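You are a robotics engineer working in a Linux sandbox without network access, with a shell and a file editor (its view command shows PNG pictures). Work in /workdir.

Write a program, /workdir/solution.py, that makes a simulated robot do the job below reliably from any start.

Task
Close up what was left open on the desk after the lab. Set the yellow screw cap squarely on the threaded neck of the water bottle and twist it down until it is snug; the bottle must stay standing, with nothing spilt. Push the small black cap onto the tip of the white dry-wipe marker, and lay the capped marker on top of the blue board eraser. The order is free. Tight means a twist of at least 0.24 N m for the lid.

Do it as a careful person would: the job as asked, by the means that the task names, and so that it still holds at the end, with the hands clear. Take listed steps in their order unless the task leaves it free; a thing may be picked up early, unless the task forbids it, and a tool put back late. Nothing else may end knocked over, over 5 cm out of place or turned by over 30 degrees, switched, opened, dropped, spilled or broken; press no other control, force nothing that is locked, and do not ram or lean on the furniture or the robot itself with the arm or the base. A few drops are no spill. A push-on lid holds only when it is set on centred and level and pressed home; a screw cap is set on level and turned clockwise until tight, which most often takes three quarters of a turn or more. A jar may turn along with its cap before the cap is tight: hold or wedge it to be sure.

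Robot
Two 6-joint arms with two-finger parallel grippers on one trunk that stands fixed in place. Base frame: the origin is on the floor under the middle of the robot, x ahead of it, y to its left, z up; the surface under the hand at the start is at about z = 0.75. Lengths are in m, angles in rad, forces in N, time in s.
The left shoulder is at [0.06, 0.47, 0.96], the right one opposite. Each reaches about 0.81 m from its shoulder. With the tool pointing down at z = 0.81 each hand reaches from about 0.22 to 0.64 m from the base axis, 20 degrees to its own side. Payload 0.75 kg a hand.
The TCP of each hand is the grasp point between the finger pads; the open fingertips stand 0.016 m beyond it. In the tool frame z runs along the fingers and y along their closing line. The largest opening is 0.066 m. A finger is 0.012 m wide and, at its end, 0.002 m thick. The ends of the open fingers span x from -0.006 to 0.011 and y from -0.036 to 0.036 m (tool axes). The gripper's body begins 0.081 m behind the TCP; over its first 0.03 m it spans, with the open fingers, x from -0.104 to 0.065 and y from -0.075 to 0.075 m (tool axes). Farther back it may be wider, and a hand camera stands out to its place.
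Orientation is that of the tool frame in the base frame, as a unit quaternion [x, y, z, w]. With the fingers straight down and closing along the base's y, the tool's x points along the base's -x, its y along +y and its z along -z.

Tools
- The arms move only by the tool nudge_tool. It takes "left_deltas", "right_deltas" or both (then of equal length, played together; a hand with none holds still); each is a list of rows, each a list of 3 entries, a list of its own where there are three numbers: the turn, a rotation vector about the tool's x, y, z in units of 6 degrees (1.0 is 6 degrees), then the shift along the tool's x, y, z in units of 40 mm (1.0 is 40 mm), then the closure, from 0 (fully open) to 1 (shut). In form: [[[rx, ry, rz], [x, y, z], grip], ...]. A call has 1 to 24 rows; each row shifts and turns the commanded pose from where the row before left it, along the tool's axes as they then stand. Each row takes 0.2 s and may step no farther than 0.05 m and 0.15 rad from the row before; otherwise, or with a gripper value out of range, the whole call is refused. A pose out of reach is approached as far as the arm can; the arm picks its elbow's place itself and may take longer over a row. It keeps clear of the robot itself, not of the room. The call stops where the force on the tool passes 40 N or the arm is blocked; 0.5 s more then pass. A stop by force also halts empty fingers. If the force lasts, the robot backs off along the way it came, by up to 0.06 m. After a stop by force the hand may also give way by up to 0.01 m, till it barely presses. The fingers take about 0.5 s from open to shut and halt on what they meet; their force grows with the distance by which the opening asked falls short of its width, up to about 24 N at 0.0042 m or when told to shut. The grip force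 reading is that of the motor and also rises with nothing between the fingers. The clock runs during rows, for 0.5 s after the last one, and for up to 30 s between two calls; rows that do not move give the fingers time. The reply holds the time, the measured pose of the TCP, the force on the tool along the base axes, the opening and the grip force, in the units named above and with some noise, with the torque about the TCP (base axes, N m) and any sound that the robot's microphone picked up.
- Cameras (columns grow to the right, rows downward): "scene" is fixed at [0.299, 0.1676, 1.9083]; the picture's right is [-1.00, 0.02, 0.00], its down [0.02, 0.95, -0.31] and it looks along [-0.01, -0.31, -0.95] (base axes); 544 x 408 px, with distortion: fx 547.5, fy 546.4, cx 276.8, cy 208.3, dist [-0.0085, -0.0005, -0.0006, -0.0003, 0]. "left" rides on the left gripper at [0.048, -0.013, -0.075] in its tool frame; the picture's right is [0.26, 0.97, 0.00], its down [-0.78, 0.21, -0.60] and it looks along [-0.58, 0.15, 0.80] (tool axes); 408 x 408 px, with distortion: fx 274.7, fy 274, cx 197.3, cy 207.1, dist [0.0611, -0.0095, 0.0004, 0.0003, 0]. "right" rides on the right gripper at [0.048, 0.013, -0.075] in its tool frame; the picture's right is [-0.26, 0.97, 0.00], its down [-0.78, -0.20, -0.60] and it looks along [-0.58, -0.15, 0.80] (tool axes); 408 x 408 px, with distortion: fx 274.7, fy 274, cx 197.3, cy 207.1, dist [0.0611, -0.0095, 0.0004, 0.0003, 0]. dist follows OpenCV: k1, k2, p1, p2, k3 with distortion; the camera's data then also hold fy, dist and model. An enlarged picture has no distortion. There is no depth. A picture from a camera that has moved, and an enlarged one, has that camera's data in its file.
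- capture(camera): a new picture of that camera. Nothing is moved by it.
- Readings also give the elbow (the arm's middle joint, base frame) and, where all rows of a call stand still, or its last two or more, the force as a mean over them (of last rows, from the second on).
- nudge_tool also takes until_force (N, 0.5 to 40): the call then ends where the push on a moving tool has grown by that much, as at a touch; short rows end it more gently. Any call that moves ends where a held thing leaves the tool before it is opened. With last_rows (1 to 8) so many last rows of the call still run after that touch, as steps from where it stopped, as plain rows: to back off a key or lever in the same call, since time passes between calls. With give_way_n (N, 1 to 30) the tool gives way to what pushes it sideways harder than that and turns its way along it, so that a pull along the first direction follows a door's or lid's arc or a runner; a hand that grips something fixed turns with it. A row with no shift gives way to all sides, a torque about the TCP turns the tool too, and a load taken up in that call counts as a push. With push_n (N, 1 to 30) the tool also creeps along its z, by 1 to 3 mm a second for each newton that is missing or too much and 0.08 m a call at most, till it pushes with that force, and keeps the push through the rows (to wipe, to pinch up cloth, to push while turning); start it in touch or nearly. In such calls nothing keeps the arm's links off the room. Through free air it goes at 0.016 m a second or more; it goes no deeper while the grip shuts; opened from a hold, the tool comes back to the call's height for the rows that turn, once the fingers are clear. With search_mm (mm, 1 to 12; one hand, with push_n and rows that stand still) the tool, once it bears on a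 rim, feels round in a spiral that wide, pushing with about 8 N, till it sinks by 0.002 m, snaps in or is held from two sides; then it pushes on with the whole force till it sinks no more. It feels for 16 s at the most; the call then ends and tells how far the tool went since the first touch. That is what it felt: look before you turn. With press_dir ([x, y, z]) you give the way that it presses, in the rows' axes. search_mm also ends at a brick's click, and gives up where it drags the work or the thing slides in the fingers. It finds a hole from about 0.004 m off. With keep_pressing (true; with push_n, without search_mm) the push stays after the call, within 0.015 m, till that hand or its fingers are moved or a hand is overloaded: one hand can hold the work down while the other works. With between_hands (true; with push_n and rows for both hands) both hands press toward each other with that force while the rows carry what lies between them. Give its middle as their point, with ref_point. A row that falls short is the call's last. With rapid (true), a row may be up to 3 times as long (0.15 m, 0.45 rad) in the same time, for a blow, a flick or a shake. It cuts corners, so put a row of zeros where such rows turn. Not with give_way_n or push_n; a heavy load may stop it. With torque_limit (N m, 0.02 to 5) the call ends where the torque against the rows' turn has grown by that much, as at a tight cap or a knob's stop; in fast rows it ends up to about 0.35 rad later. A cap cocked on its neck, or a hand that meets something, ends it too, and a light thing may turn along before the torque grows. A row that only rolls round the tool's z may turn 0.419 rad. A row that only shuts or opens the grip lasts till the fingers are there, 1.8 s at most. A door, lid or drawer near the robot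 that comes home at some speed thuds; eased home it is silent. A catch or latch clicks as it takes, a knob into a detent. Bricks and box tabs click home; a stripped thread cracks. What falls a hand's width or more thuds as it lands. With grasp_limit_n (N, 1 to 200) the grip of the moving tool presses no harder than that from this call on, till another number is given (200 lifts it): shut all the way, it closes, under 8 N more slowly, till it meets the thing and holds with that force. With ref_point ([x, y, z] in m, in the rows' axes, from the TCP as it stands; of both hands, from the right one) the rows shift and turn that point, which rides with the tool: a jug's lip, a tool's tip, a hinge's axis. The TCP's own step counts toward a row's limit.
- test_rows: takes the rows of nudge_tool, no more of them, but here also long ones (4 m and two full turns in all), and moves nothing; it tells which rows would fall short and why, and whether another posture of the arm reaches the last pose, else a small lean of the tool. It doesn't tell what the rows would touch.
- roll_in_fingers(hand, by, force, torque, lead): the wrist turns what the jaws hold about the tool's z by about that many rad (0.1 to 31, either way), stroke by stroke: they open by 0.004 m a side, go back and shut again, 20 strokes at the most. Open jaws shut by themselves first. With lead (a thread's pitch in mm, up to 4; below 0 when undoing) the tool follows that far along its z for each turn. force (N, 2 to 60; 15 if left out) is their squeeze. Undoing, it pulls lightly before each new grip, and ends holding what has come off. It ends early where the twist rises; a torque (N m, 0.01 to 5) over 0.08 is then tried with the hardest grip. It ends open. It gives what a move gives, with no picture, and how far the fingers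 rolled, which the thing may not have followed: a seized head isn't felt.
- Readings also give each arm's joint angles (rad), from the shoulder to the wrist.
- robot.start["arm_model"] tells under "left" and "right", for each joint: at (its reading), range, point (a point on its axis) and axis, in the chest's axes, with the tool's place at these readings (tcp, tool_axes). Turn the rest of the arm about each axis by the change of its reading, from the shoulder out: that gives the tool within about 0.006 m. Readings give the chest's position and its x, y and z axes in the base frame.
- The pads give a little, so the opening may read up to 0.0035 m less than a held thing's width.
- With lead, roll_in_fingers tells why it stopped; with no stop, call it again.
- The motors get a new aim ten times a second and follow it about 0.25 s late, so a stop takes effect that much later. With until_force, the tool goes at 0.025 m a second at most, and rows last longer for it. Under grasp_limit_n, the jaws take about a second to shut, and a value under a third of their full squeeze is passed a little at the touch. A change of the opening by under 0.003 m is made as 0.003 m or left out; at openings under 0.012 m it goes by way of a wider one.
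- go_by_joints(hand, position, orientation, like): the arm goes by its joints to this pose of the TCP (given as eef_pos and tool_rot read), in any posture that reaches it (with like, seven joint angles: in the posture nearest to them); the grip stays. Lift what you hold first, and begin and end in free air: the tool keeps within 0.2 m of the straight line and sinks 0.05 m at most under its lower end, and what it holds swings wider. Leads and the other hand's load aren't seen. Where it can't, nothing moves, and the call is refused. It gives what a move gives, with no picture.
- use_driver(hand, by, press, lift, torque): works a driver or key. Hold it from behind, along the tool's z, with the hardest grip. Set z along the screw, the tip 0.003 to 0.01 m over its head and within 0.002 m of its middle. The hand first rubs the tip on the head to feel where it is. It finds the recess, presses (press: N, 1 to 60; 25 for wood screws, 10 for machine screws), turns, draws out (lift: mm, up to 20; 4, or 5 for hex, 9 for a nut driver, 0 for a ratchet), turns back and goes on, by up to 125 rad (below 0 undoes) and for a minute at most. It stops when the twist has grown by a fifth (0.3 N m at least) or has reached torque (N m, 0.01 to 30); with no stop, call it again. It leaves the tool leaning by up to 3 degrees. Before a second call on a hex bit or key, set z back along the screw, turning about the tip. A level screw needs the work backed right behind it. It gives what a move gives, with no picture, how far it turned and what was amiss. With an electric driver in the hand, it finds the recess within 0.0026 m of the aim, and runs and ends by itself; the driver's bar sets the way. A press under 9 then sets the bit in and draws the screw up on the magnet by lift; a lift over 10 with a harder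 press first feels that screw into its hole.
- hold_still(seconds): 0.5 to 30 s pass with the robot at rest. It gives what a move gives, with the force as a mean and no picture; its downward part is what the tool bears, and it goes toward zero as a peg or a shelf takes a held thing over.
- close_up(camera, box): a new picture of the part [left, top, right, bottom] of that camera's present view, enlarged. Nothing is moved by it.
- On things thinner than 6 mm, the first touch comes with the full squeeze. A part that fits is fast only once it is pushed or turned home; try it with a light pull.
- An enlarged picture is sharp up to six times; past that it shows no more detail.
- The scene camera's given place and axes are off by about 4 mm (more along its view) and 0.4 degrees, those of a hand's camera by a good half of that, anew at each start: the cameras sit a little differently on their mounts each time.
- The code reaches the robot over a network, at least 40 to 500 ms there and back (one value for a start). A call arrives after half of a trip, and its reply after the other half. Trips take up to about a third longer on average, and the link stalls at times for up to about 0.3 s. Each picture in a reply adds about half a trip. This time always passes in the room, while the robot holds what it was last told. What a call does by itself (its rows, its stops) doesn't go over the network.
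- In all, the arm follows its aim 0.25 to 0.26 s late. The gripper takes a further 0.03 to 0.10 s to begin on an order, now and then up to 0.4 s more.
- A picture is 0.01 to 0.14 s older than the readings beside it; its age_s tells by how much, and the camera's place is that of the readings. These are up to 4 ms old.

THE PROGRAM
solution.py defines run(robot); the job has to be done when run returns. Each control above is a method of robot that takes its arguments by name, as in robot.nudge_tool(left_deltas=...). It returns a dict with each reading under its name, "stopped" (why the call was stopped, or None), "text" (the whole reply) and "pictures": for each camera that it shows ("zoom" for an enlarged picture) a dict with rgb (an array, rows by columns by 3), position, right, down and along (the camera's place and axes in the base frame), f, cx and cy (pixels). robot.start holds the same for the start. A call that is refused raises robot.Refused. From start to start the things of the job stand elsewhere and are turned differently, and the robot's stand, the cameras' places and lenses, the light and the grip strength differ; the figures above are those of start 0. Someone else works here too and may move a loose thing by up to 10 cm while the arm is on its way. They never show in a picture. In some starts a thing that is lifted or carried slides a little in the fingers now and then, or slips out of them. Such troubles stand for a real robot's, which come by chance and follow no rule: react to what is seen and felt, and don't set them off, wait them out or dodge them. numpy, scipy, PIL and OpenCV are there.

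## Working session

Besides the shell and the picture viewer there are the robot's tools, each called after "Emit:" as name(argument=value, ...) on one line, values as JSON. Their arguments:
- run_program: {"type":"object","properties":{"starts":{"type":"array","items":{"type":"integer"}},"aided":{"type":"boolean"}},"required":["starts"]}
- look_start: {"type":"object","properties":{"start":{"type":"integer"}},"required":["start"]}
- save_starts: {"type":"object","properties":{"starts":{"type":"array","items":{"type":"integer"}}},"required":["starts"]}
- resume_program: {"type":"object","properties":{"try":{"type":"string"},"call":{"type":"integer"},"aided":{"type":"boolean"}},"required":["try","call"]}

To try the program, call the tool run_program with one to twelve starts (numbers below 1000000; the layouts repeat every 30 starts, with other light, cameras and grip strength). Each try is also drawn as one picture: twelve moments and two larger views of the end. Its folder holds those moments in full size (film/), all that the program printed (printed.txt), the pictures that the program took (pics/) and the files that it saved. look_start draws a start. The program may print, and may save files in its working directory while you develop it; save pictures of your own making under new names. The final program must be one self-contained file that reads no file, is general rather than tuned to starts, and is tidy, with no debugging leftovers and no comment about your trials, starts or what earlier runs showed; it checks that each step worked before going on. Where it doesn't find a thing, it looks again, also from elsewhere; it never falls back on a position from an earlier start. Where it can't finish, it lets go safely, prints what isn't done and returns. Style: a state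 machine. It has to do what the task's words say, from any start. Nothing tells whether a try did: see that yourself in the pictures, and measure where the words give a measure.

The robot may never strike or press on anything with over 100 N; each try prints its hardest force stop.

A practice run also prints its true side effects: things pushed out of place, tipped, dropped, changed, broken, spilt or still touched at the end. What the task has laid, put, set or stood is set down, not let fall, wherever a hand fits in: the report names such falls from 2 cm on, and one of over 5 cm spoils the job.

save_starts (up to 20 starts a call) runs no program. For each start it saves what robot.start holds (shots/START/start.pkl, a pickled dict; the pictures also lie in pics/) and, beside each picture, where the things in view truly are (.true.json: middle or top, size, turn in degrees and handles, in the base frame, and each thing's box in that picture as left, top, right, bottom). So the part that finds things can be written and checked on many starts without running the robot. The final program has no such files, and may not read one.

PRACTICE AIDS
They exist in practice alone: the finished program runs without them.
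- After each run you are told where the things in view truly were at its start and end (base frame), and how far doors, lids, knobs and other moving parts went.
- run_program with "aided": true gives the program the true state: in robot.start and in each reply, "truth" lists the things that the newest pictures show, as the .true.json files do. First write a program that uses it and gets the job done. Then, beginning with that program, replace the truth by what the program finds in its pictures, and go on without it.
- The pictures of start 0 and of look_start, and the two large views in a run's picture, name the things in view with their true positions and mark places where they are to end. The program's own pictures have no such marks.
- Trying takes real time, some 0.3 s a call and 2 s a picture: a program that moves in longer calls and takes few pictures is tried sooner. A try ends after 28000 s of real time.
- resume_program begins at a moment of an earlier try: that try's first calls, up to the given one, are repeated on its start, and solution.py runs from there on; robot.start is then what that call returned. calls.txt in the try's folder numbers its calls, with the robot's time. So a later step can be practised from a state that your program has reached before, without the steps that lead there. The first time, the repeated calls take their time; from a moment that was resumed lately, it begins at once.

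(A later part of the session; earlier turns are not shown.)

```bash
cd /workdir && ls src dev | head -150 && wc -l src/* solution.py && cmp solution.py dev/final_050.py && echo same
```

```text
dev:
D.npy
__pycache__
build.sh
core.py
crowd.py
devsol.sh
dims.py
drop.py
ed1.py
ed2.py
ed3.py
ends_044.png
ends_050.png
erase0.txt
extract.py
fake.py
final.sh
final_030.py
final_035.py
final_037.py
final_037_check.py
final_044.py
final_050.py
fing0.py
fing1.py
fing2.py
fit0.py
fr.py
fr2.py
got.pkl
grip0.py
h.py
kin.py
lay.py
lg.py
lib.py
lint.py
look.py
m0.png
m12.png
m18.png
m24.png
m6.png
mc_new.txt
mont.py
o.png
o1.png
o1.txt
o2.png
ortho0.py
ov.py
plot.py
pm.py
probe.py
reg0.py
reg1.py
replay.py
show.py
sm.py
sol_drop.py
sub.py
t_21.py
t_731.py
t_731b.py
t_b.py
t_bot.py
t_c.py
t_cap.py
t_capfit.py
t_cl.py
t_clip.py
t_clip2.py
t_clip3.py
t_cmd.py
t_cov.py
t_d.py
t_det.py
t_dim.py
t_dips.py
t_e.py
t_e2.py
t_er.py
t_erase.py
t_f.py
t_fit.py
t_fr.py
t_g.py
t_h.py
t_h2.py
t_i.py
t_ik.py
t_k.py
t_l.py
t_lb.py
t_level.py
t_lid.py
t_lidfind.py
t_loc.py
t_m.py
t_m2.py
t_m3.py
t_map.py
t_mate.py
t_mouth.py
t_off.py
t_p2.py
t_pf.py
t_plan.py
t_prof.py
t_prof2.py
t_prof3.py
t_prof4.py
t_q.py
t_roll.py
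t_s.py
t_seat.py
t_show.py
t_sv.py
t_sync.py
t_tracks.py
t_trail.py
t_twist.py
t_w.py
t_wall.py
t_why.py
t_y.py
tab.py
tab2.py
trk.py
turner.py
v_004_start3.pkl
v_004_start8.pkl
v_006_start0.pkl
v_010_start10.pkl
v_013_start11.pkl
v_013_start21.pkl
v_013_start22.pkl
v_013_start27.pkl
v_013_start28.pkl
v_013_start37.pkl
v_013_start4.pkl
v_013_start5.pkl
vis.py

src:
a_geometry.py
b_vision.py
c_arm.py
d_things.py
   153 src/a_geometry.py
   385 src/b_vision.py
   354 src/c_arm.py
   326 src/d_things.py
   318 src/e_plan.py
   371 src/f_job.py
   509 src/g_states.py
    10 src/header.txt
  2427 solution.py
  4853 total
same
```

```bash
cd /workdir && cat src/f_job.py
```

```text
# -------------------------------------------------------------------- skills

RIGHT_ASIDE = Pose([0.3, -0.6, 1.2], pointing(-30 * DEG))
LEFT_ASIDE = Pose([0.2, 0.3, 1.15], pointing(0))
LOOKOUTS = [[Pose(p, pointing(yaw * DEG, lean * DEG)) for *p, yaw, lean in poses] for poses in (
    [(0.27, -0.33, 1.12, 20, -15), (0.42, -0.34, 1.09, 120, -15), (0.38, -0.22, 1.08, 45, -8),
     (0.25, -0.18, 1.12, -40, -15)],
    [(0.24, -0.38, 1.17, 60, -10), (0.33, -0.4, 1.15, 0, -10), (0.43, -0.2, 1.06, -30, -10),
     (0.33, -0.14, 1.08, -90, -15)])]
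BOTTLE_WEIGHT = 4.0
MOST_ALARMS = 2
ANY_SLIDE = np.r_[MM, 0.7 * MM, MM, 0.01, 0.06, 0.01, 4 * MM]
SLIDE_ACROSS = np.r_[3 * MM, 3 * MM, [1e-5] * 5]
SLIDE_DOWN = np.r_[0.3 * MM, 0.3 * MM, [1e-5] * 4, 20 * MM]


def centred(held):
    """The hold after the closing fingers have drawn the thing into their middle."""
    axis, spot = unit(held.axis * [1, 0, 1]), held.local(PADS)[2]
    return Pose((held.p + spot * held.axis) * [1, 0, 1] - spot * axis, frame(axis, held.R[:, 1]))


def fit_in_hand(view, shape, tool, held, spread):
    """Fits a thing that may have shifted between the pads, turned about them, and slid downward."""
    def pose_of(x):
        return raised(tool @ Pose(PADS + x[:3], turn(x[3:6])) @ Pose(held.p - PADS, held.R), -x[6])

    return fit_outline([view], shape.parts, pose_of, spread, 6 * MM)


class Hands:
    """Looking at things, taking them and setting them down."""

    def __init__(self, robot):
        self.robot, self.desk, self.scene = robot, DeskMap(), View(robot.start["pictures"]["scene"])
        self.right, self.left = Arm(robot, "right", self.desk), Arm(robot, "left", self.desk)
        self.bottle = Thing("bottle", BOTTLE, is_yellow, 0.06)
        self.eraser = Thing("eraser", ERASER, is_blue, 0.2)
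        self.lid = Thing("screw cap", LID, is_yellow, 0.25)
        self.marker = Thing("marker", MARKER, is_white, 0.3)
        self.cap = Thing("marker cap", CAP, is_black, 0.45)
        self.room = Room([self.bottle, self.eraser, self.lid, self.marker, self.cap])
        self.views, self.watchful = [], False
        self.carried = self.held = self.first_held = self.grip_width = self.taken_from = None

    def scene_box(self, points):
        pixels = self.scene.project(np.array(points))
        return np.maximum(pixels.min(0), 0), np.minimum(pixels.max(0), self.scene.size)

    def scene_view(self, *window):
        return View(self.robot.close_up(camera="scene", box=[int(v) for v in window])["pictures"]["zoom"])

    def map_desk(self):
        """Takes the desk's grain from enlarged pictures of the scene camera."""
        low, high = self.scene_box([[x, y, DESK_Z] for x, y in (
            (0.17, -0.17), (0.51, 0.15), (0.78, -0.12), (0.5, -0.45), (0.17, -0.5))])
        size = np.array(self.scene.size)
        tile = size / 3
        lefts, tops = (np.clip(np.linspace(a, b - t, int(np.ceil((b - a) / (t - 8)))), 0, s - t)
                       for a, b, t, s in zip(low, high, tile, size))
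        for left in lefts:
            for top in tops:
                self.desk.add(self.scene_view(left, top, left + tile[0], top + tile[1]))

    def watch_desk(self, view=None):
        """Checks in a view, by default one of the scene camera, that nobody has moved a thing."""
        if not self.watchful:
            return
        things = self.room.placed()
        if view is None:
            around = [thing.middle + 0.12 * heading(a) for thing in things for a in np.arange(4) * np.pi / 2]
            view = self.scene_view(*np.ravel(self.scene_box(around)))
        if self.carried:
            view.hide(self.right.pose.place(self.load()), 3)
        for thing in things:
            if thing.alarms < MOST_ALARMS and thing.is_gone(without(view, set(things) - {thing})):
                before, thing.alarms = thing.pose, thing.alarms + 1
                thing.find([view])
                thing.pose = thing.pose or before
                raise Setback(f"the {thing.name} has been moved")

    def look_around(self):
        """Finds all things from above, from further places if one is missing."""
        self.views = []
        for lookouts in LOOKOUTS:
            for lookout in lookouts:
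                self.travel(self.right, lookout)
                self.right.grip(FULL_OPENING)
                self.views.append(self.right.look())
            self.find_things()
            if not self.missing():
                break
        views = [without(view, self.room.placed()) for view in self.views]
        self.room.find_platform(views)
        self.room.map_bare_desk(views)

    def find_things(self):
        bottle, marker, views = self.bottle, self.marker, self.views
        bottle.find(views, CLOSED_BOTTLE)
        if bottle.pose is None or coverage(views, is_yellow, bottle.pose.place(turned((6, 216)))) < 0.6:
            bottle.find(views, BOTTLE)
        views = [without(view, [] if bottle.pose is None else [bottle]) for view in views]
        self.eraser.find(views)
        marker.find(views, MARKER, CAPPED_MARKER)
        if marker.pose is not None:
            marker.shape = CAPPED_MARKER if darkness(views, marker.pose, 0.107) > 0.65 else MARKER
        for loose, is_off in ((self.lid, bottle.shape is BOTTLE), (self.cap, marker.shape is MARKER)):
            if is_off:
                loose.find(views)
            else:
                loose.pose = None

    def missing(self):
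        put_on = {self.lid: self.bottle.shape is CLOSED_BOTTLE, self.cap: self.marker.shape is CAPPED_MARKER}
        return [thing for thing in self.room.things if thing.pose is None and not put_on.get(thing)]

    def load(self):
        """Points on what the right hand carries, in its tool frame."""
        return self.held.place(self.carried.shape.points) if self.carried else None

    def way(self, arm, goal, level=False):
        other, load = (self.left, self.load()) if arm is self.right else (self.right, None)
        self.room.mind(other, other.pose)
        legs = self.room.route(arm, arm.pose, goal, arm.opening, load, level=level)
        if legs is None:
            raise Setback(f"no clear way for the {arm.side} arm")
        return legs

    def travel(self, arm, goal):
        for leg in self.way(arm, goal):
            arm.follow([arm.joints(pose) for pose in leg])
        self.watch_desk()

    def carry_low(self, goal):
        """Carries the bottle just clear of the desk, in short steps, watching whether it slides down."""
        arm, height = self.right, DESK_Z + lift_for(BOTTLE)
        stops = [arm.pose] + [pose for leg in self.way(arm, goal, level=True) for pose in leg]
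        steps = [first.toward(second, share) for first, second in zip(stops, stops[1:]) for share in (0.5, 1)]
        for step in stops[:1] + steps:
            for _ in range(4):
                arm.follow([arm.joints(raised(step, height - (step @ self.held).p[2]))])
                if not self.sight_in_hand() or abs(self.held.p[2] - self.first_held.p[2]) > 4 * MM:
                    raise Setback("the bottle slides in the fingers")
                sag = height - (arm.pose @ self.held).p[2]
                arm.weight = np.clip(arm.weight + 0.2 * sag / MM, 0.1, 10)
                if sag < 5 * MM:
                    break
            else:
                raise Setback("the bottle does not come clear of the desk")

    def close_view(self, shape, pose, margin):
        points = pose.place(np.vstack([part.body for part in shape.parts]))
        middle = (points.min(0) + points.max(0)) / 2
        return self.right.look(middle, 2 * (np.linalg.norm(points - middle, axis=1).max() + margin))

    def sight(self, thing, search=8 * MM):
        """Measures where a thing stands, close to where it is thought to be; gives the picture."""
        self.watch_desk(self.right.look())
        view = self.unblocked(self.close_view(thing.shape, thing.pose, search + 4 * MM), thing)
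        fit = fit_resting([view], thing.shape, thing.pose, search)
        lacks_band = (thing is self.marker and not thing.upright and shows_band(view, fit.pose)
                      and band_contrast([view], fit.pose) < 0.25)
        if not fit.holds(0.18, 0.33) or lacks_band:
            raise Setback(f"the {thing.name} is not where it was")
        thing.pose = fit.pose
        return view

    def unblocked(self, view, thing):
        """The right camera's view, with the load and the things marked that stand in front of this one."""
        view = self.room.unblocked(view, thing)
        if self.carried:
            view.hide((view.pose @ self.right.camera.inverse()).place(self.load()), int(1 + view.K[0, 0] / 120))
        return view

    def go_to_see(self, thing, stops):
        """Goes to that tool pose of those given which shows a thing best and nearest; tells whether any shows it."""
        arm, options = self.right, []
        for stop in stops:
            if self.room.clearance(arm, stop, arm.opening, self.load()) > 8 * MM:
                view = self.unblocked(arm.preview(stop), thing)
                share, distance = thing.share_in(view), np.linalg.norm(thing.middle - view.pose.p)
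                if share > 0.35:
                    options.append((min(share, 0.8) - 2 * distance - 0.08 * effort(arm, arm.pose, stop), stop))
        if options:
            self.travel(arm, max(options, key=lambda option: option[0])[1])
        return bool(options)

    def examine(self, thing):
        """Goes to a place above a thing and looks how it stands; of a cap, also where its mouth and clip are."""
        top = flat(thing.middle) + thing.pose.place(thing.shape.points)[:, 2].max() * UP
        is_cap = thing.shape in (CAP, LID)
        stops = [Pose(top + height * UP - back * heading(yaw), pointing(yaw))
                 for height, back in ((0.07, 0.04), (0.15, 0.04), (0.25, 0.04), (0.07, 0.07), (0.12, 0.11))
                 for yaw in np.arange(0, 2 * np.pi, np.pi / 6)]
        if is_cap:
            stops = [stop for stop in stops
                     if abs(end_on(thing.shape, thing.pose, stop.place(self.right.camera.p))) > 0.48]
        self.go_to_see(thing, stops)
        view = self.sight(thing)
        if is_cap:
            thing.pose = fit_resting([view], thing.shape, by_mouth(view, thing.shape, thing.pose), 6 * MM).pose
        if thing is self.cap and thing.upright:
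            thing.pose = by_clip(view, thing.pose)

    def still_holds(self):
        return abs(self.right.opening - self.grip_width) < 4 * MM

    def check_hold(self):
        if not self.still_holds():
            raise Setback(f"the {self.carried.name} has slipped out of the fingers")

    def sight_in_hand(self, spread=None):
        """Measures how the carried thing sits in the fingers; tells whether it could be made out.

        The eraser's foam is squashed out of shape there.
        """
        self.check_hold()
        if self.carried is self.eraser:
            return False
        if spread is None:
            spread = SLIDE_DOWN if self.carried is self.bottle else ANY_SLIDE
        shape, tool = self.carried.shape, self.right.pose
        view = self.close_view(shape, tool @ self.held, 10 * MM)
        for slide in (0, 5 * MM, 10 * MM, 15 * MM):
            guess = tool.inverse() @ (tool @ self.held).moved(-slide * UP)
            fit = fit_in_hand(view, shape, tool, guess, spread)
            if fit.holds(0.25, 0.7 if slide else 0.5):
                self.held = tool.inverse() @ fit.pose
                return True
        return False

    def close_on(self, arm, thing, grasp):
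        """Brings the open fingers the last way around a thing and shuts them."""
        tool = tool_for(thing.pose, grasp.held, grasp.tool.R[:, 1])
        arm.move(backed(tool, 4 * MM), 0.01)
        arm.settle(tool, 0.7 * MM)
        limit, squash = (LIGHT_GRIP, 8 * MM) if thing is self.eraser else (FULL_GRIP, 0)
        arm.grip(0, limit)
        if abs(arm.opening + squash - width_in(thing.shape, grasp.held)) > 6.5 * MM:
            raise Setback(f"the fingers did not close on the {thing.name} as expected")

    def seize(self, thing, grasp):
        """Takes hold of a thing with the right hand, looking at it on the way."""
        arm, opening = self.right, opening_for(thing.shape, grasp.held)
        for distance in (0.1, BACK_OFF):
            stop = backed(tool_for(thing.pose, grasp.held, grasp.tool.R[:, 1]), distance)
            if distance == BACK_OFF or self.room.clearance(arm, stop, opening) > 4 * MM:
                arm.grip(opening)
                self.travel(arm, stop)
                self.sight(thing)
        self.close_on(arm, thing, grasp)
        self.carried, self.held, self.grip_width = thing, centred(arm.pose.inverse() @ thing.pose), arm.opening
        self.taken_from, thing.pose = thing.pose, None

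    def take(self, thing, grasp):
        arm = self.right
        self.seize(thing, grasp)
        if thing is self.bottle:
            self.sight_in_hand(SLIDE_ACROSS)
            arm.weight = BOTTLE_WEIGHT
        self.first_held = self.held
        arm.move(raised(arm.pose, lift_for(thing.shape)), 0.01)
        if not self.sight_in_hand() and thing is self.bottle:
            raise Setback("the bottle slides in the fingers")

    def let_go(self):
        """Opens the fingers and draws them back."""
        arm, shape = self.right, self.carried.shape
        self.carried, arm.weight = None, 0.0
        arm.grip(opening_for(shape, self.held))
        arm.move(backed(arm.pose), 0.01)

    def put(self, goal, closing, support=None):
        """Carries the thing to a goal pose, on the desk or on a support, and sets it down there."""
        arm, thing, lift = self.right, self.carried, lift_for(self.carried.shape)
        if support is not None:
            on_support, over = support.pose.inverse() @ goal, tool_for(goal, self.held, closing)
            aside = np.linspace(-0.1, 0.1, 5)
            if self.go_to_see(support, [over.moved([x, y, z]) for x in aside for y in aside for z in (lift, 0.1)]):
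                self.sight(support)
            goal = support.pose @ on_support
        self.travel(arm, raised(tool_for(goal, self.held, closing), lift))
        self.watch_desk(arm.look())
        self.sight_in_hand()
        tool = tool_for(goal, self.held, closing)
        if self.room.clearance(arm, tool, arm.opening, None, support, arm.joints(tool)) < -4 * MM:
            raise Setback(f"the {thing.name} has slid too far in the fingers")
        arm.hover(tool, 4 * MM, 0.8 * MM, self.held.p if goal.axis[2] > 0.9 else PADS)
        for _ in range(3):
            if arm.pose.p[2] > tool.p[2] - MM:
                arm.dip(arm.pose.p[2] - tool.p[2] + 2 * MM)
        self.check_hold()
        thing.pose = Pose(goal.p + flat((arm.pose @ self.held).p - goal.p), goal.R)
        self.let_go()

    def put_back(self):
        """Sets the carried thing down where it was taken, or at the nearest place where the hand can."""
        arm, thing, origin = self.right, self.carried, self.taken_from
        self.draw_clear(UP)
        goals, spots = [origin], self.room.spots(thing, thing.shape.length / 2 + 0.02, 0, arm.pose.p)[:40:2]
        for spot in spots:
            goals += ([lying(thing.shape, spot, a) for a in np.arange(0, 2 * np.pi, np.pi / 4)]
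                      if thing is self.marker else [Pose(origin.p + flat(spot - origin.p), origin.R)])
        for goal in goals:
            tools = [tool for tool in tools_for(goal, self.held)
                     if self.room.ease(arm, thing, self.held, tool) is not None]
            if tools:
                return self.put(goal, min(tools, key=lambda tool: effort(arm, arm.pose, tool)).R[:, 1])
        lowest = arm.pose.place(np.vstack([self.load(), hand_shape(round(arm.opening / MM))[0]]))[:, 2].min()
        middle = (arm.pose @ self.held).place(UP * thing.shape.length / 2)
        self.travel(arm, arm.pose.moved(flat([*spots, origin.p][0] - middle) + UP * (DESK_Z + 0.012 - lowest)))
        return self.set_down_here()

    def set_down_here(self):
        """Lowers the carried thing as it hangs, in short steps that end on the desk, and lets go."""
        arm = self.right
        for _ in range(4):
            arm.dip(5 * MM)
        arm.weight = 0.0
        arm.relax()
        self.let_go()

    def draw_clear(self, direction):
        """Draws the right hand a little that way if it or its load is close to anything."""
        arm = self.right
        if self.room.clearance(arm, arm.pose, arm.opening, self.load(), q=arm.q) < 0:
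            with suppress(Setback):
                arm.move(arm.pose.moved(0.03 * direction), 0.008)

    def height_over(self, base):
        return (self.right.pose @ self.held).p[2] - base.pose.p[2]

    def mate(self, base, closing, top, rim, depth):
        """Lowers the carried cap over its base, again and again until it sinks so deep past the rim.

        Where it comes to rest on the rim instead, that height tells how far it truly is from the camera.
        """
        arm = self.right

        def tool_at(height, aside=0.0):
            return tool_for(base.pose.moved(UP * height + aside), self.held, closing)

        def sinks(start, end, within, aside=0.0):
            arm.hover(tool_at(start - MM, aside), 5 * MM, within, self.held.p)
            for _ in range(5):
                before = self.height_over(base)
                arm.dip(min(before - end + 5 * MM, 7 * MM))
                self.check_hold()
                if not end < self.height_over(base) < before - 0.8 * MM:
                    break
            return self.height_over(base) < end

        self.travel(arm, tool_at(top + 0.03))
        self.sight(base)
        for attempt in range(4):
            arm.move(tool_at(top + 0.012), 0.006)
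            if not self.sight_in_hand():
                raise Setback(f"the {self.carried.name} sits badly in the fingers")
            self.sight(base, search=4 * MM)
            if top > rim and not sinks(top, top - 2.5 * MM, 0.8 * MM):
                continue
            for index in range(5):
                aside = heading(2.4 * index + attempt) * (index > 1) * (0.7 + 0.3 * attempt) * MM
                if sinks(rim, rim - depth + 0.7 * MM * attempt, 0.45 * MM, aside):
                    return
                if index == 0:
                    sight_line, error = self.held.p - arm.camera.p, self.height_over(base) - rim
                    self.held = self.held.moved(sight_line / sight_line[2] * np.clip(error, -4 * MM, 4 * MM))
        raise Setback(f"the {self.carried.name} did not go onto the {base.name}")
```

```bash
cd /workdir && cat src/g_states.py
```

```text
# ------------------------------------------------------------- state machine

LID_HOLD, CAP_HOLD, NECK_HOLD = top_hold(3 * MM), top_hold(12 * MM), top_hold(0.187)
TURNING_HOLD = top_hold(LID_SEAT + 3 * MM)
PRESS_HOLD, PRESS_OPENING = top_hold(CAPPED_MARKER.length), 8 * MM
STEADY_HOLD = hold(98 * DEG, 0.152, 2 * MM)
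LEVEL_ANGLES = (90, 75, 105, 65, 115, 57, 123, -90, -75, -105, -65, -115, -57, -123)
SideHolds = namedtuple("SideHolds", "level raising lowering")
MARKER_HOLDS = SideHolds(side_holds(MARKER, LEVEL_ANGLES, (0.062, 0.04)),
                         side_holds(MARKER, (-135, -130, -125), (0.046,)),
                         side_holds(MARKER, (125, 130, 135), (0.058,)))
SIDE_HOLDS = {MARKER: MARKER_HOLDS, CAPPED_MARKER: MARKER_HOLDS} | {
    shape: SideHolds(side_holds(shape, LEVEL_ANGLES, (shape.length / 2,)),
                     side_holds(shape, (-135, -130, -140), (height,)),
                     side_holds(shape, (-45, -50, -40), (shape.length - height,)))
    for shape, height in ((CAP, 0.02), (LID, 0.0095))}
ERASER_HOLDS = [top_hold(tips) @ Pose([x, 0, 0]) for tips in (0.009, 0.016) for x in (0, 0.015, -0.015, 0.03, -0.03)]
CLIP_OVERHANG, MOST_ERASER_SHIFT = 0.015, 0.035
BETWEEN_HANDS = np.array([0.38, -0.14])
WRIST_UNWOUND, WRIST_WOUND = -2.7, 2.8
SNUG, TIGHT = 0.3, 0.48
MOST_SETBACKS, MOST_DEAD_ENDS, MOST_STEPS, PATIENCE = 16, 2, 200, 1500


def first_possible(options):
    for state, planner in options:
        plan = planner()
        if plan:
            return state, plan
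    return None


class Job(Hands):
    """Each state does one step and gives the next state; `decide` picks it from what is known."""

    def __init__(self, robot):
        super().__init__(robot)
        self.plan = self.home = self.eraser_home = None
        self.capped = self.tight = self.inspected = False
        self.turned, self.setbacks, self.dead_ends = 0.0, 0, 0

    def step(self, state):
        """Runs a state. Whatever goes wrong in it leads to letting go safely and looking anew."""
        try:
            return state()
        except Exception as trouble:
            print(f"{state.__name__}: {trouble}")
            self.setbacks, self.watchful = self.setbacks + 1, False
            if state == self.finish:
                return None
            return self.recover if self.setbacks <= MOST_SETBACKS and self.dead_ends <= MOST_DEAD_ENDS else self.finish

    # What is done, and what can be done next

    def marker_is_laid(self):
        if not self.capped or self.marker.pose is None or self.eraser.pose is None or self.marker.upright:
            return False
        x, y, z = np.abs(self.eraser.pose.local(self.marker.middle))
        return x < 0.035 and y < 0.015 and z > ERASER.length

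    def bottle_is_home(self):
        bottle = self.bottle.pose
        return self.home is None or bottle is not None and np.linalg.norm(bottle.p - self.home.p) < 0.04

    def left_to_do(self):
        parts = {"the marker's cap is not pressed home": self.capped,
                 "the marker does not lie on the eraser": self.marker_is_laid(),
                 "the bottle's cap is not tight": self.tight,
                 "the bottle is not back in its place": self.bottle_is_home()}
        return [text for text, done in parts.items() if not done]

    def within_reach(self, spots):
        return [spot for spot in spots if 0.3 < np.linalg.norm(flat(spot - self.right.shoulder)) < LONGEST_REACH]

    def top_grasps(self, loose):
        """The ways to take an upright cap from above; the marker's not by its clip."""
        if loose is self.lid:
            return self.room.grasps(self.right, loose, [LID_HOLD])
        clip = loose.pose.R[:, 1]
        return self.room.grasps(self.right, loose, [CAP_HOLD], allowed=lambda tool: abs(tool.R[:, 1] @ clip) < 0.55)

    def closing_over(self, base, held, heights, roll=0.0):
        """The best closing line for holding a cap over its base, the wrist rolled about so far; or None."""
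        arm, options = self.right, []
        for tool in tools_for(base.pose.moved(UP * heights[0]), held):
            with self.room.supposing(base, None):
                spare = min(self.room.clearance(arm, raised(tool, h - heights[0]), 0.048) for h in heights)
            if spare >= 0:
                options.append((min(spare, 0.015) - 0.01 * abs(joints_for(arm.shoulder, tool)[5] - roll), tool))
        return max(options, key=lambda option: option[0])[1].R[:, 1] if options else None

    def closing_over_marker(self):
        return self.closing_over(self.marker, CAP_HOLD, (CAP_SEAT, NIB_TOP + 0.03))

    def closing_over_bottle(self):
        return self.closing_over(self.bottle, LID_HOLD, (LID_SEAT, NECK_TOP + 0.03), WRIST_UNWOUND)

    def is_free(self, loose):
        """Whether the hand can take a cap from above, unless it is on already."""
        return loose.pose is None or bool(self.top_grasps(loose))

    def lid_can_be_freed(self):
        return self.lid.toppled or self.room.without(self.bottle, lambda: self.is_free(self.lid))

    def can_be_capped(self):
        return self.closing_over_marker() is not None and self.is_free(self.cap)

    def plan_standing(self, thing, then):
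        grasps = self.room.grasps(self.right, thing, SIDE_HOLDS[thing.shape].raising) if thing.lies else []
        spots = self.within_reach(self.room.spots(thing, 0.05, 0.12, thing.middle)) if grasps else []
        return self.room.transfer(self.right, thing, grasps, [standing(spot) for spot in spots[:60:2]], then=then)

    def laying_grasps(self, thing):
        holds = SIDE_HOLDS[thing.shape]
        return self.room.grasps(self.right, thing, holds.level if thing.lies else holds.lowering)

    def plan_laying(self, thing, then):
        spots = self.within_reach(self.room.spots(thing, 0.07, 0.12, thing.middle))
        goals = [lying(thing.shape, spot, a) for spot in spots[:42:3] for a in np.arange(0, 2 * np.pi, np.pi / 8)]
        return self.room.transfer(self.right, thing, self.laying_grasps(thing), goals, then=then)

    def standing_step(self, thing, then):
        """Stands a thing on its foot, or first lays it where and how that can be done."""
        def stand():
            return self.plan_standing(thing, then)

        return first_possible([(self.stand_up, stand), (self.lay_down, lambda: self.plan_laying(thing, stand))])

    def places_on_eraser(self):
        """Poses along the eraser's top: in its middle, or aside and rolled so that the hand leans that way.

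        The cap's clip stands out over the end, for a marker that lies on its clip may roll off later.
        """
        eraser = self.eraser.pose
        poses = [lying(CAPPED_MARKER, eraser.p + CLIP_OVERHANG * along, azimuth(along), DESK_Z + ERASER.length)
                 for along in (eraser.R[:, 0], -eraser.R[:, 0])]
        return [pose @ Pose([side * aside * MM, 0, 0], rot_z(-side * roll * DEG))
                for aside, roll in ((0, 0), (4, 0), (7, 0), (7, 8), (7, 15), (7, 22), (9, 26))
                for pose in poses for side in ((1, -1) if aside else (1,))]

    def eraser_is_free(self):
        for goal in self.places_on_eraser():
            if any(self.room.ease(self.right, self.marker, held, tool, self.eraser) is not None
                   for held in MARKER_HOLDS.level for tool in tools_for(goal, held)):
                with self.room.supposing(self.marker, goal):
                    if self.lid_can_be_freed():
                        return True
        return False

    def plan_onto_eraser(self):
        return self.room.transfer(self.right, self.marker, self.laying_grasps(self.marker), self.places_on_eraser(),
                                  self.eraser, self.lid_can_be_freed)

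    def plan_bottle(self, spots, then=None):
        bottle = self.bottle
        return self.room.transfer(self.right, bottle, self.room.grasps(self.right, bottle, [NECK_HOLD]),
                                  [standing(spot) for spot in spots], then=then)

    def steadying_grasp(self):
        """A hold of the left hand on the bottle that lets the right hand fetch and turn the screw cap."""
        room, found = self.room, None
        room.other_arm = None
        for grasp in room.grasps(self.left, self.bottle, [STEADY_HOLD])[:3]:
            if min(room.clearance(self.left, backed(grasp.tool, d), FULL_OPENING) for d in (0.07, 0.1)) > 0:
                room.mind(self.left, grasp.tool)
                if self.is_free(self.lid) and self.closing_over_bottle() is not None:
                    found = grasp
                    break
        room.mind(self.left, self.left.pose)
        return found

    def marker_step(self):
        """The next state of the marker's job with its plan, or None where there is no room for it."""
        if self.cap.toppled:
            return self.righting_step(self.cap)
        if not self.room.without(self.marker, self.eraser_is_free if self.capped else lambda: self.is_free(self.cap)):
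            return None
        if self.capped:
            return first_possible([(self.lay_on_eraser, self.plan_onto_eraser),
                                   (self.lay_down, lambda: self.plan_laying(self.marker, self.plan_onto_eraser))])
        if self.marker.upright and self.can_be_capped():
            return self.press_cap if self.cap.pose is None else self.set_cap_on, None
        return self.standing_step(self.marker, self.can_be_capped)

    def bottle_step(self):
        """The next state of the bottle's job with its plan, or None."""
        spots = self.room.spots(self.bottle, 0.05, 0.06, BETWEEN_HANDS)
        return first_possible([(self.steady_bottle, self.steadying_grasp),
                               (self.shift_bottle, lambda: self.plan_bottle(spots[:120], self.steadying_grasp))])

    def homing_step(self):
        """Sets the bottle back in its place, or first at a spot from which that can be done."""
        def go_home(reaches=(0, 0.015, 0.03)):
            return self.plan_bottle([self.home.p + d * heading(a) for d in reaches for a in np.arange(6 if d else 1)])

        def stop_over():
            spots = self.room.spots(self.bottle, 0.05, 0.06, self.home.p)
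            return self.plan_bottle(spots[:200:8], lambda: go_home([0]))

        return first_possible([(self.shift_bottle, go_home), (self.shift_bottle, stop_over)])

    def righting_step(self, loose):
        return self.standing_step(loose, lambda: self.is_free(loose))

    def aside_step(self, thing, then):
        """Sets the bottle or the marker aside, if that makes `then` possible."""
        if thing.pose is None or not self.room.without(thing, then):
            return None
        self.room.patience = PATIENCE
        if thing is self.marker:
            return first_possible([(self.lay_down, lambda: self.plan_laying(thing, then))])
        spots = self.room.spots(thing, 0.05, 0.06, thing.middle)
        return first_possible([(self.shift_bottle, lambda: self.plan_bottle(spots[:200:4], then))])

    def freeing_step(self, loose):
        """Sets aside the bottle, the marker, or both in turn, where they keep the hand from a loose cap."""
        def is_at_hand():
            return self.righting_step(loose) if loose.toppled else self.is_free(loose)

        def is_at_hand_without_marker():
            return self.room.without(self.marker, is_at_hand)

        if is_at_hand():
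            return None
        if is_at_hand_without_marker():
            return self.aside_step(self.marker, is_at_hand) or self.aside_step(self.bottle, is_at_hand)
        return self.aside_step(self.bottle, is_at_hand) or self.aside_step(self.bottle, is_at_hand_without_marker)

    def next_step(self):
        """The first state, with its plan, that one of the planners finds; or None."""
        for planner in self.planners():
            self.room.patience = PATIENCE
            step = planner()
            if step:
                return step
        self.room.patience = PATIENCE
        return None

    def eraser_step(self):
        """Shifts the eraser a little, if that makes a next step possible."""
        room, eraser = self.room, self.eraser
        grasps = room.grasps(self.right, eraser, ERASER_HOLDS)
        goals = room.nearby_places(eraser, self.eraser_home or eraser.pose, MOST_ERASER_SHIFT)
        plan = room.transfer(self.right, eraser, grasps, goals[:10], then=self.next_step)
        return plan and (self.shift_eraser, plan)

    def last_resort(self):
        """Shifts the eraser while nothing lies on it, or first the bottle where that stands too close."""
        if self.missing() or self.room.support_of(self.marker):
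            return None
        return self.eraser_step() or self.aside_step(self.bottle, self.eraser_step)

    def planners(self):
        """The ways to go on, in the order in which they are tried."""
        missing = set(self.missing())
        for_marker = not self.marker_is_laid() and not {self.marker, self.cap, self.eraser} & missing
        for_bottle = not self.tight and not {self.bottle, self.lid} & missing
        can_screw = for_bottle and not self.lid.toppled
        goes_home = self.tight and not for_marker or self.dead_ends == MOST_DEAD_ENDS
        ways = [(for_bottle and self.lid.toppled, lambda: self.righting_step(self.lid)),
                (for_marker, self.marker_step),
                (can_screw and self.capped, self.bottle_step),
                (for_marker, lambda: self.aside_step(self.bottle, self.marker_step)),
                (can_screw and not self.capped, self.bottle_step),
                (for_marker, lambda: self.freeing_step(self.cap)),
                (for_bottle, lambda: self.freeing_step(self.lid)),
                (goes_home and self.bottle not in missing and not self.bottle_is_home(), self.homing_step)]
        return [planner for applies, planner in ways if applies]

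    # States

    def start(self):
        self.left.move(LEFT_ASIDE, 0.04)
        self.travel(self.right, RIGHT_ASIDE)
        self.map_desk()
        return self.survey

    def survey(self):
        self.watchful = False
        self.look_around()
        self.capped &= self.marker.shape is CAPPED_MARKER
        self.tight &= self.bottle.shape is CLOSED_BOTTLE
        for loose in (self.lid, self.cap):
            if loose.pose is not None:
                self.examine(loose)
        self.inspected = self.watchful = True
        return self.decide

    def decide(self):
        if not self.left_to_do():
            return self.finish if self.inspected else self.survey
        self.room.mind(self.left, self.left.pose)
        step = self.next_step() or self.last_resort()
        if step:
            self.inspected, self.dead_ends, (state, self.plan) = False, 0, step
            return state
        self.dead_ends, missing = self.dead_ends + 1, self.missing()
        raise Setback(f"the {missing[0].name} was not found" if missing else "there is no room to go on")

    def carry_out(self):
        thing, grasp, goal, tool, support = self.plan
        self.take(thing, grasp)
        self.put(goal, tool.R[:, 1], support)

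    def lay_down(self):
        self.carry_out()
        self.examine(self.plan.thing)
        return self.decide

    def stand_up(self):
        self.carry_out()
        self.examine(self.plan.thing)
        return self.decide

    def shift_eraser(self):
        self.eraser_home = self.eraser_home or self.eraser.pose
        self.carry_out()
        self.examine(self.eraser)
        return self.decide

    def set_cap_on(self):
        arm, marker = self.right, self.marker
        closing, arm.heard = self.closing_over_marker(), ""
        self.take(self.cap, self.top_grasps(self.cap)[0])
        if self.grip_width > 2 * CAP.radius + 0.3 * MM:
            raise Setback("the fingers hold the marker cap by its clip")
        self.mate(marker, closing, NIB_TOP, NOSE_TOP, 5.5 * MM)
        arm.dip(self.height_over(marker) - CAP_SEAT + MM)
        arm.bear(tool_for(marker.pose, self.held, closing), 0)
        marker.shape = CAPPED_MARKER
        self.let_go()
        return self.press_cap

    def press_cap(self):
        """Presses on the cap's top with the fingertips, harder and harder until it snaps home."""
        arm, marker = self.right, self.marker
        if np.linalg.norm(flat(arm.pose.p - marker.pose.p)) > 0.015:
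            self.travel(arm, backed(tool_for(marker.pose, PRESS_HOLD, self.closing_over_marker())))
        self.sight(marker)
        arm.grip(PRESS_OPENING)
        tool = tool_for(marker.pose, PRESS_HOLD, arm.pose.R[:, 1])
        arm.hover(tool, 4 * MM, 0.7 * MM)
        arm.dip(arm.pose.p[2] - tool.p[2] + MM)
        for push in range(3, 34, 3):
            arm.bear(tool, push)
            self.capped = "snap" in arm.heard
            if self.capped or arm.pose.p[2] < tool.p[2] - 6 * MM:
                break
        for share in (0.5, 0):
            arm.bear(tool, share * push)
        arm.move(raised(tool, 0.03), 0.008)
        arm.grip(FULL_OPENING)
        self.sight(marker)
        if not self.capped:
            raise Setback("the marker cap did not snap home")
        return self.decide

    def lay_on_eraser(self):
        self.carry_out()
        self.sight(self.marker, search=0.014)
        return self.decide

    def shift_bottle(self):
        bottle, grasp, goal, tool, _ = self.plan
        self.home = self.home or bottle.pose
        self.take(bottle, grasp)
        self.carry_low(raised(tool_for(goal, self.held, tool.R[:, 1]), lift_for(BOTTLE)))
        self.put(goal, tool.R[:, 1])
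        self.sight(bottle)
        return self.decide

    def steady_bottle(self):
        arm, grasp = self.left, self.plan
        self.examine(self.bottle)
        self.home = self.home or self.bottle.pose
        for distance, height in ((0.1, 0.08), (0.1, 0), (BACK_OFF, 0)):
            tool = tool_for(self.bottle.pose, grasp.held, grasp.tool.R[:, 1])
            self.travel(arm, raised(backed(tool, distance), height))
            arm.look()
        if not arm.sightings:
            raise Setback("the left hand's camera did not find the desk")
        self.sight(self.bottle)
        self.close_on(arm, self.bottle, grasp)
        self.sight(self.bottle)
        self.room.mind(arm, arm.pose)
        return self.set_lid_on if self.bottle.shape is BOTTLE else self.grip_lid

    def set_lid_on(self):
        closing, grasps = self.closing_over_bottle(), self.top_grasps(self.lid)
        if closing is None or not grasps:
            raise Setback("there is no room to set the screw cap on")
        self.take(self.lid, grasps[0])
        self.mate(self.bottle, closing, NECK_TOP, NECK_TOP, 2 * MM)
        self.bottle.shape, self.turned, self.carried = CLOSED_BOTTLE, 0.0, None
        return self.screw_lid

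    def grip_lid(self):
        """Takes the screw cap on the bottle anew, with the wrist turned back."""
        arm, bottle, closing = self.right, self.bottle, self.closing_over_bottle()
        if closing is None:
            raise Setback("there is no room to turn the screw cap")
        grasp = Grasp(TURNING_HOLD, tool_for(bottle.pose, TURNING_HOLD, closing), 0)
        arm.grip(opening_for(LID, LID_HOLD))
        self.travel(arm, backed(grasp.tool))
        self.sight(bottle)
        self.close_on(arm, bottle, grasp)
        self.held, self.grip_width = centred(arm.pose.inverse() @ bottle.pose.moved(UP * LID_SEAT)), arm.opening
        return self.screw_lid

    def turn_lid(self, angle, push=0):
        """Turns the screw cap clockwise about the bottle's axis."""
        arm = self.right
        closing = rot_z(-angle - arm.command[5] + arm.q[5]) @ arm.pose.R[:, 1]
        arm.bear(tool_for(self.bottle.pose.moved(UP * LID_SEAT), self.held, closing), push)
        self.turned += angle
        if not self.still_holds():
            raise Setback("the fingers have lost the screw cap")

    def screw_lid(self):
        """Turns in wide steps while the cap runs down and in small ones as the twist rises."""
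        arm, last, twist, snug_since = self.right, 0.0, 0.0, None
        while twist < TIGHT and (snug_since is None or self.turned < snug_since + 60 * DEG):
            if arm.q[5] > WRIST_WOUND:
                self.release_lid()
                return self.grip_lid
            if self.turned > 720 * DEG:
                return self.lift_lid_off
            self.turn_lid(2.5 * DEG if twist > 0.15 or last > 0.2 else 10 * DEG, 3 if self.turned < 50 * DEG else 0)
            last, twist = arm.twist, (last + arm.twist) / 2
            snug_since = (snug_since or self.turned) if twist > SNUG else None
        if self.turned < 120 * DEG and self.height_over(self.bottle) > LID_SEAT + 2.5 * MM:
            return self.lift_lid_off
        self.tight = True
        arm.relax()
        self.release_bottle()
        self.release_lid()
        self.sight(self.bottle)
        self.park_left()
        return self.decide

    def lift_lid_off(self):
        """Turns a screw cap back that jams or does not take the thread, and lifts it for a new try."""
        arm = self.right
        while self.turned > 0 and arm.q[5] > WRIST_UNWOUND:
            self.turn_lid(-10 * DEG)
        self.bottle.shape, self.carried = BOTTLE, self.lid
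        arm.move(raised(arm.pose, 0.025), 0.005)
        raise Setback("the screw cap did not run down its thread")

    def release_lid(self):
        self.right.relax()
        self.right.grip(opening_for(LID, LID_HOLD))
        self.right.move(backed(self.right.pose), 0.01)

    def release_bottle(self):
        arm = self.left
        if arm.closure > 0:
            arm.relax()
            arm.grip(FULL_OPENING)
            arm.move(raised(arm.pose, 8 * MM), 0.004)
            arm.move(backed(arm.pose, 0.06), 0.01)

    def park_left(self):
        if np.linalg.norm(self.left.pose.p - LEFT_ASIDE.p) > 0.05:
            self.travel(self.left, LEFT_ASIDE)

    def clear_hands(self):
        """Sets down what the right hand still holds, and lets go with both hands."""
        arm = self.right
        if self.carried is self.bottle:
            self.bottle.pose = standing((arm.pose @ self.held).p)
        if self.carried and arm.opening > self.grip_width / 2:
            self.grip_width = arm.opening
            if self.carried is self.bottle:
                self.set_down_here()
            else:
                self.put_back()
        elif arm.closure == 1:
            self.carried, arm.weight = None, 0.0
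            arm.relax()
            arm.grip(min(arm.opening + 0.016, FULL_OPENING))
            with suppress(Setback):
                arm.move(backed(arm.pose, 0.03), 0.01)
        else:
            self.draw_clear(-arm.pose.axis)
        self.release_bottle()
        self.park_left()

    def recover(self):
        self.clear_hands()
        return self.survey if self.desk.wood.any() else self.start

    def finish(self):
        self.watchful = False
        for text in self.left_to_do():
            print("Not done:", text)
        self.clear_hands()
        self.travel(self.right, LOOKOUTS[0][0])
        return None


def run(robot):
    job = Job(robot)
    state = job.start
    for _ in range(MOST_STEPS):
        state = job.step(state)
        if state is None:
            return
    job.step(job.finish)
```

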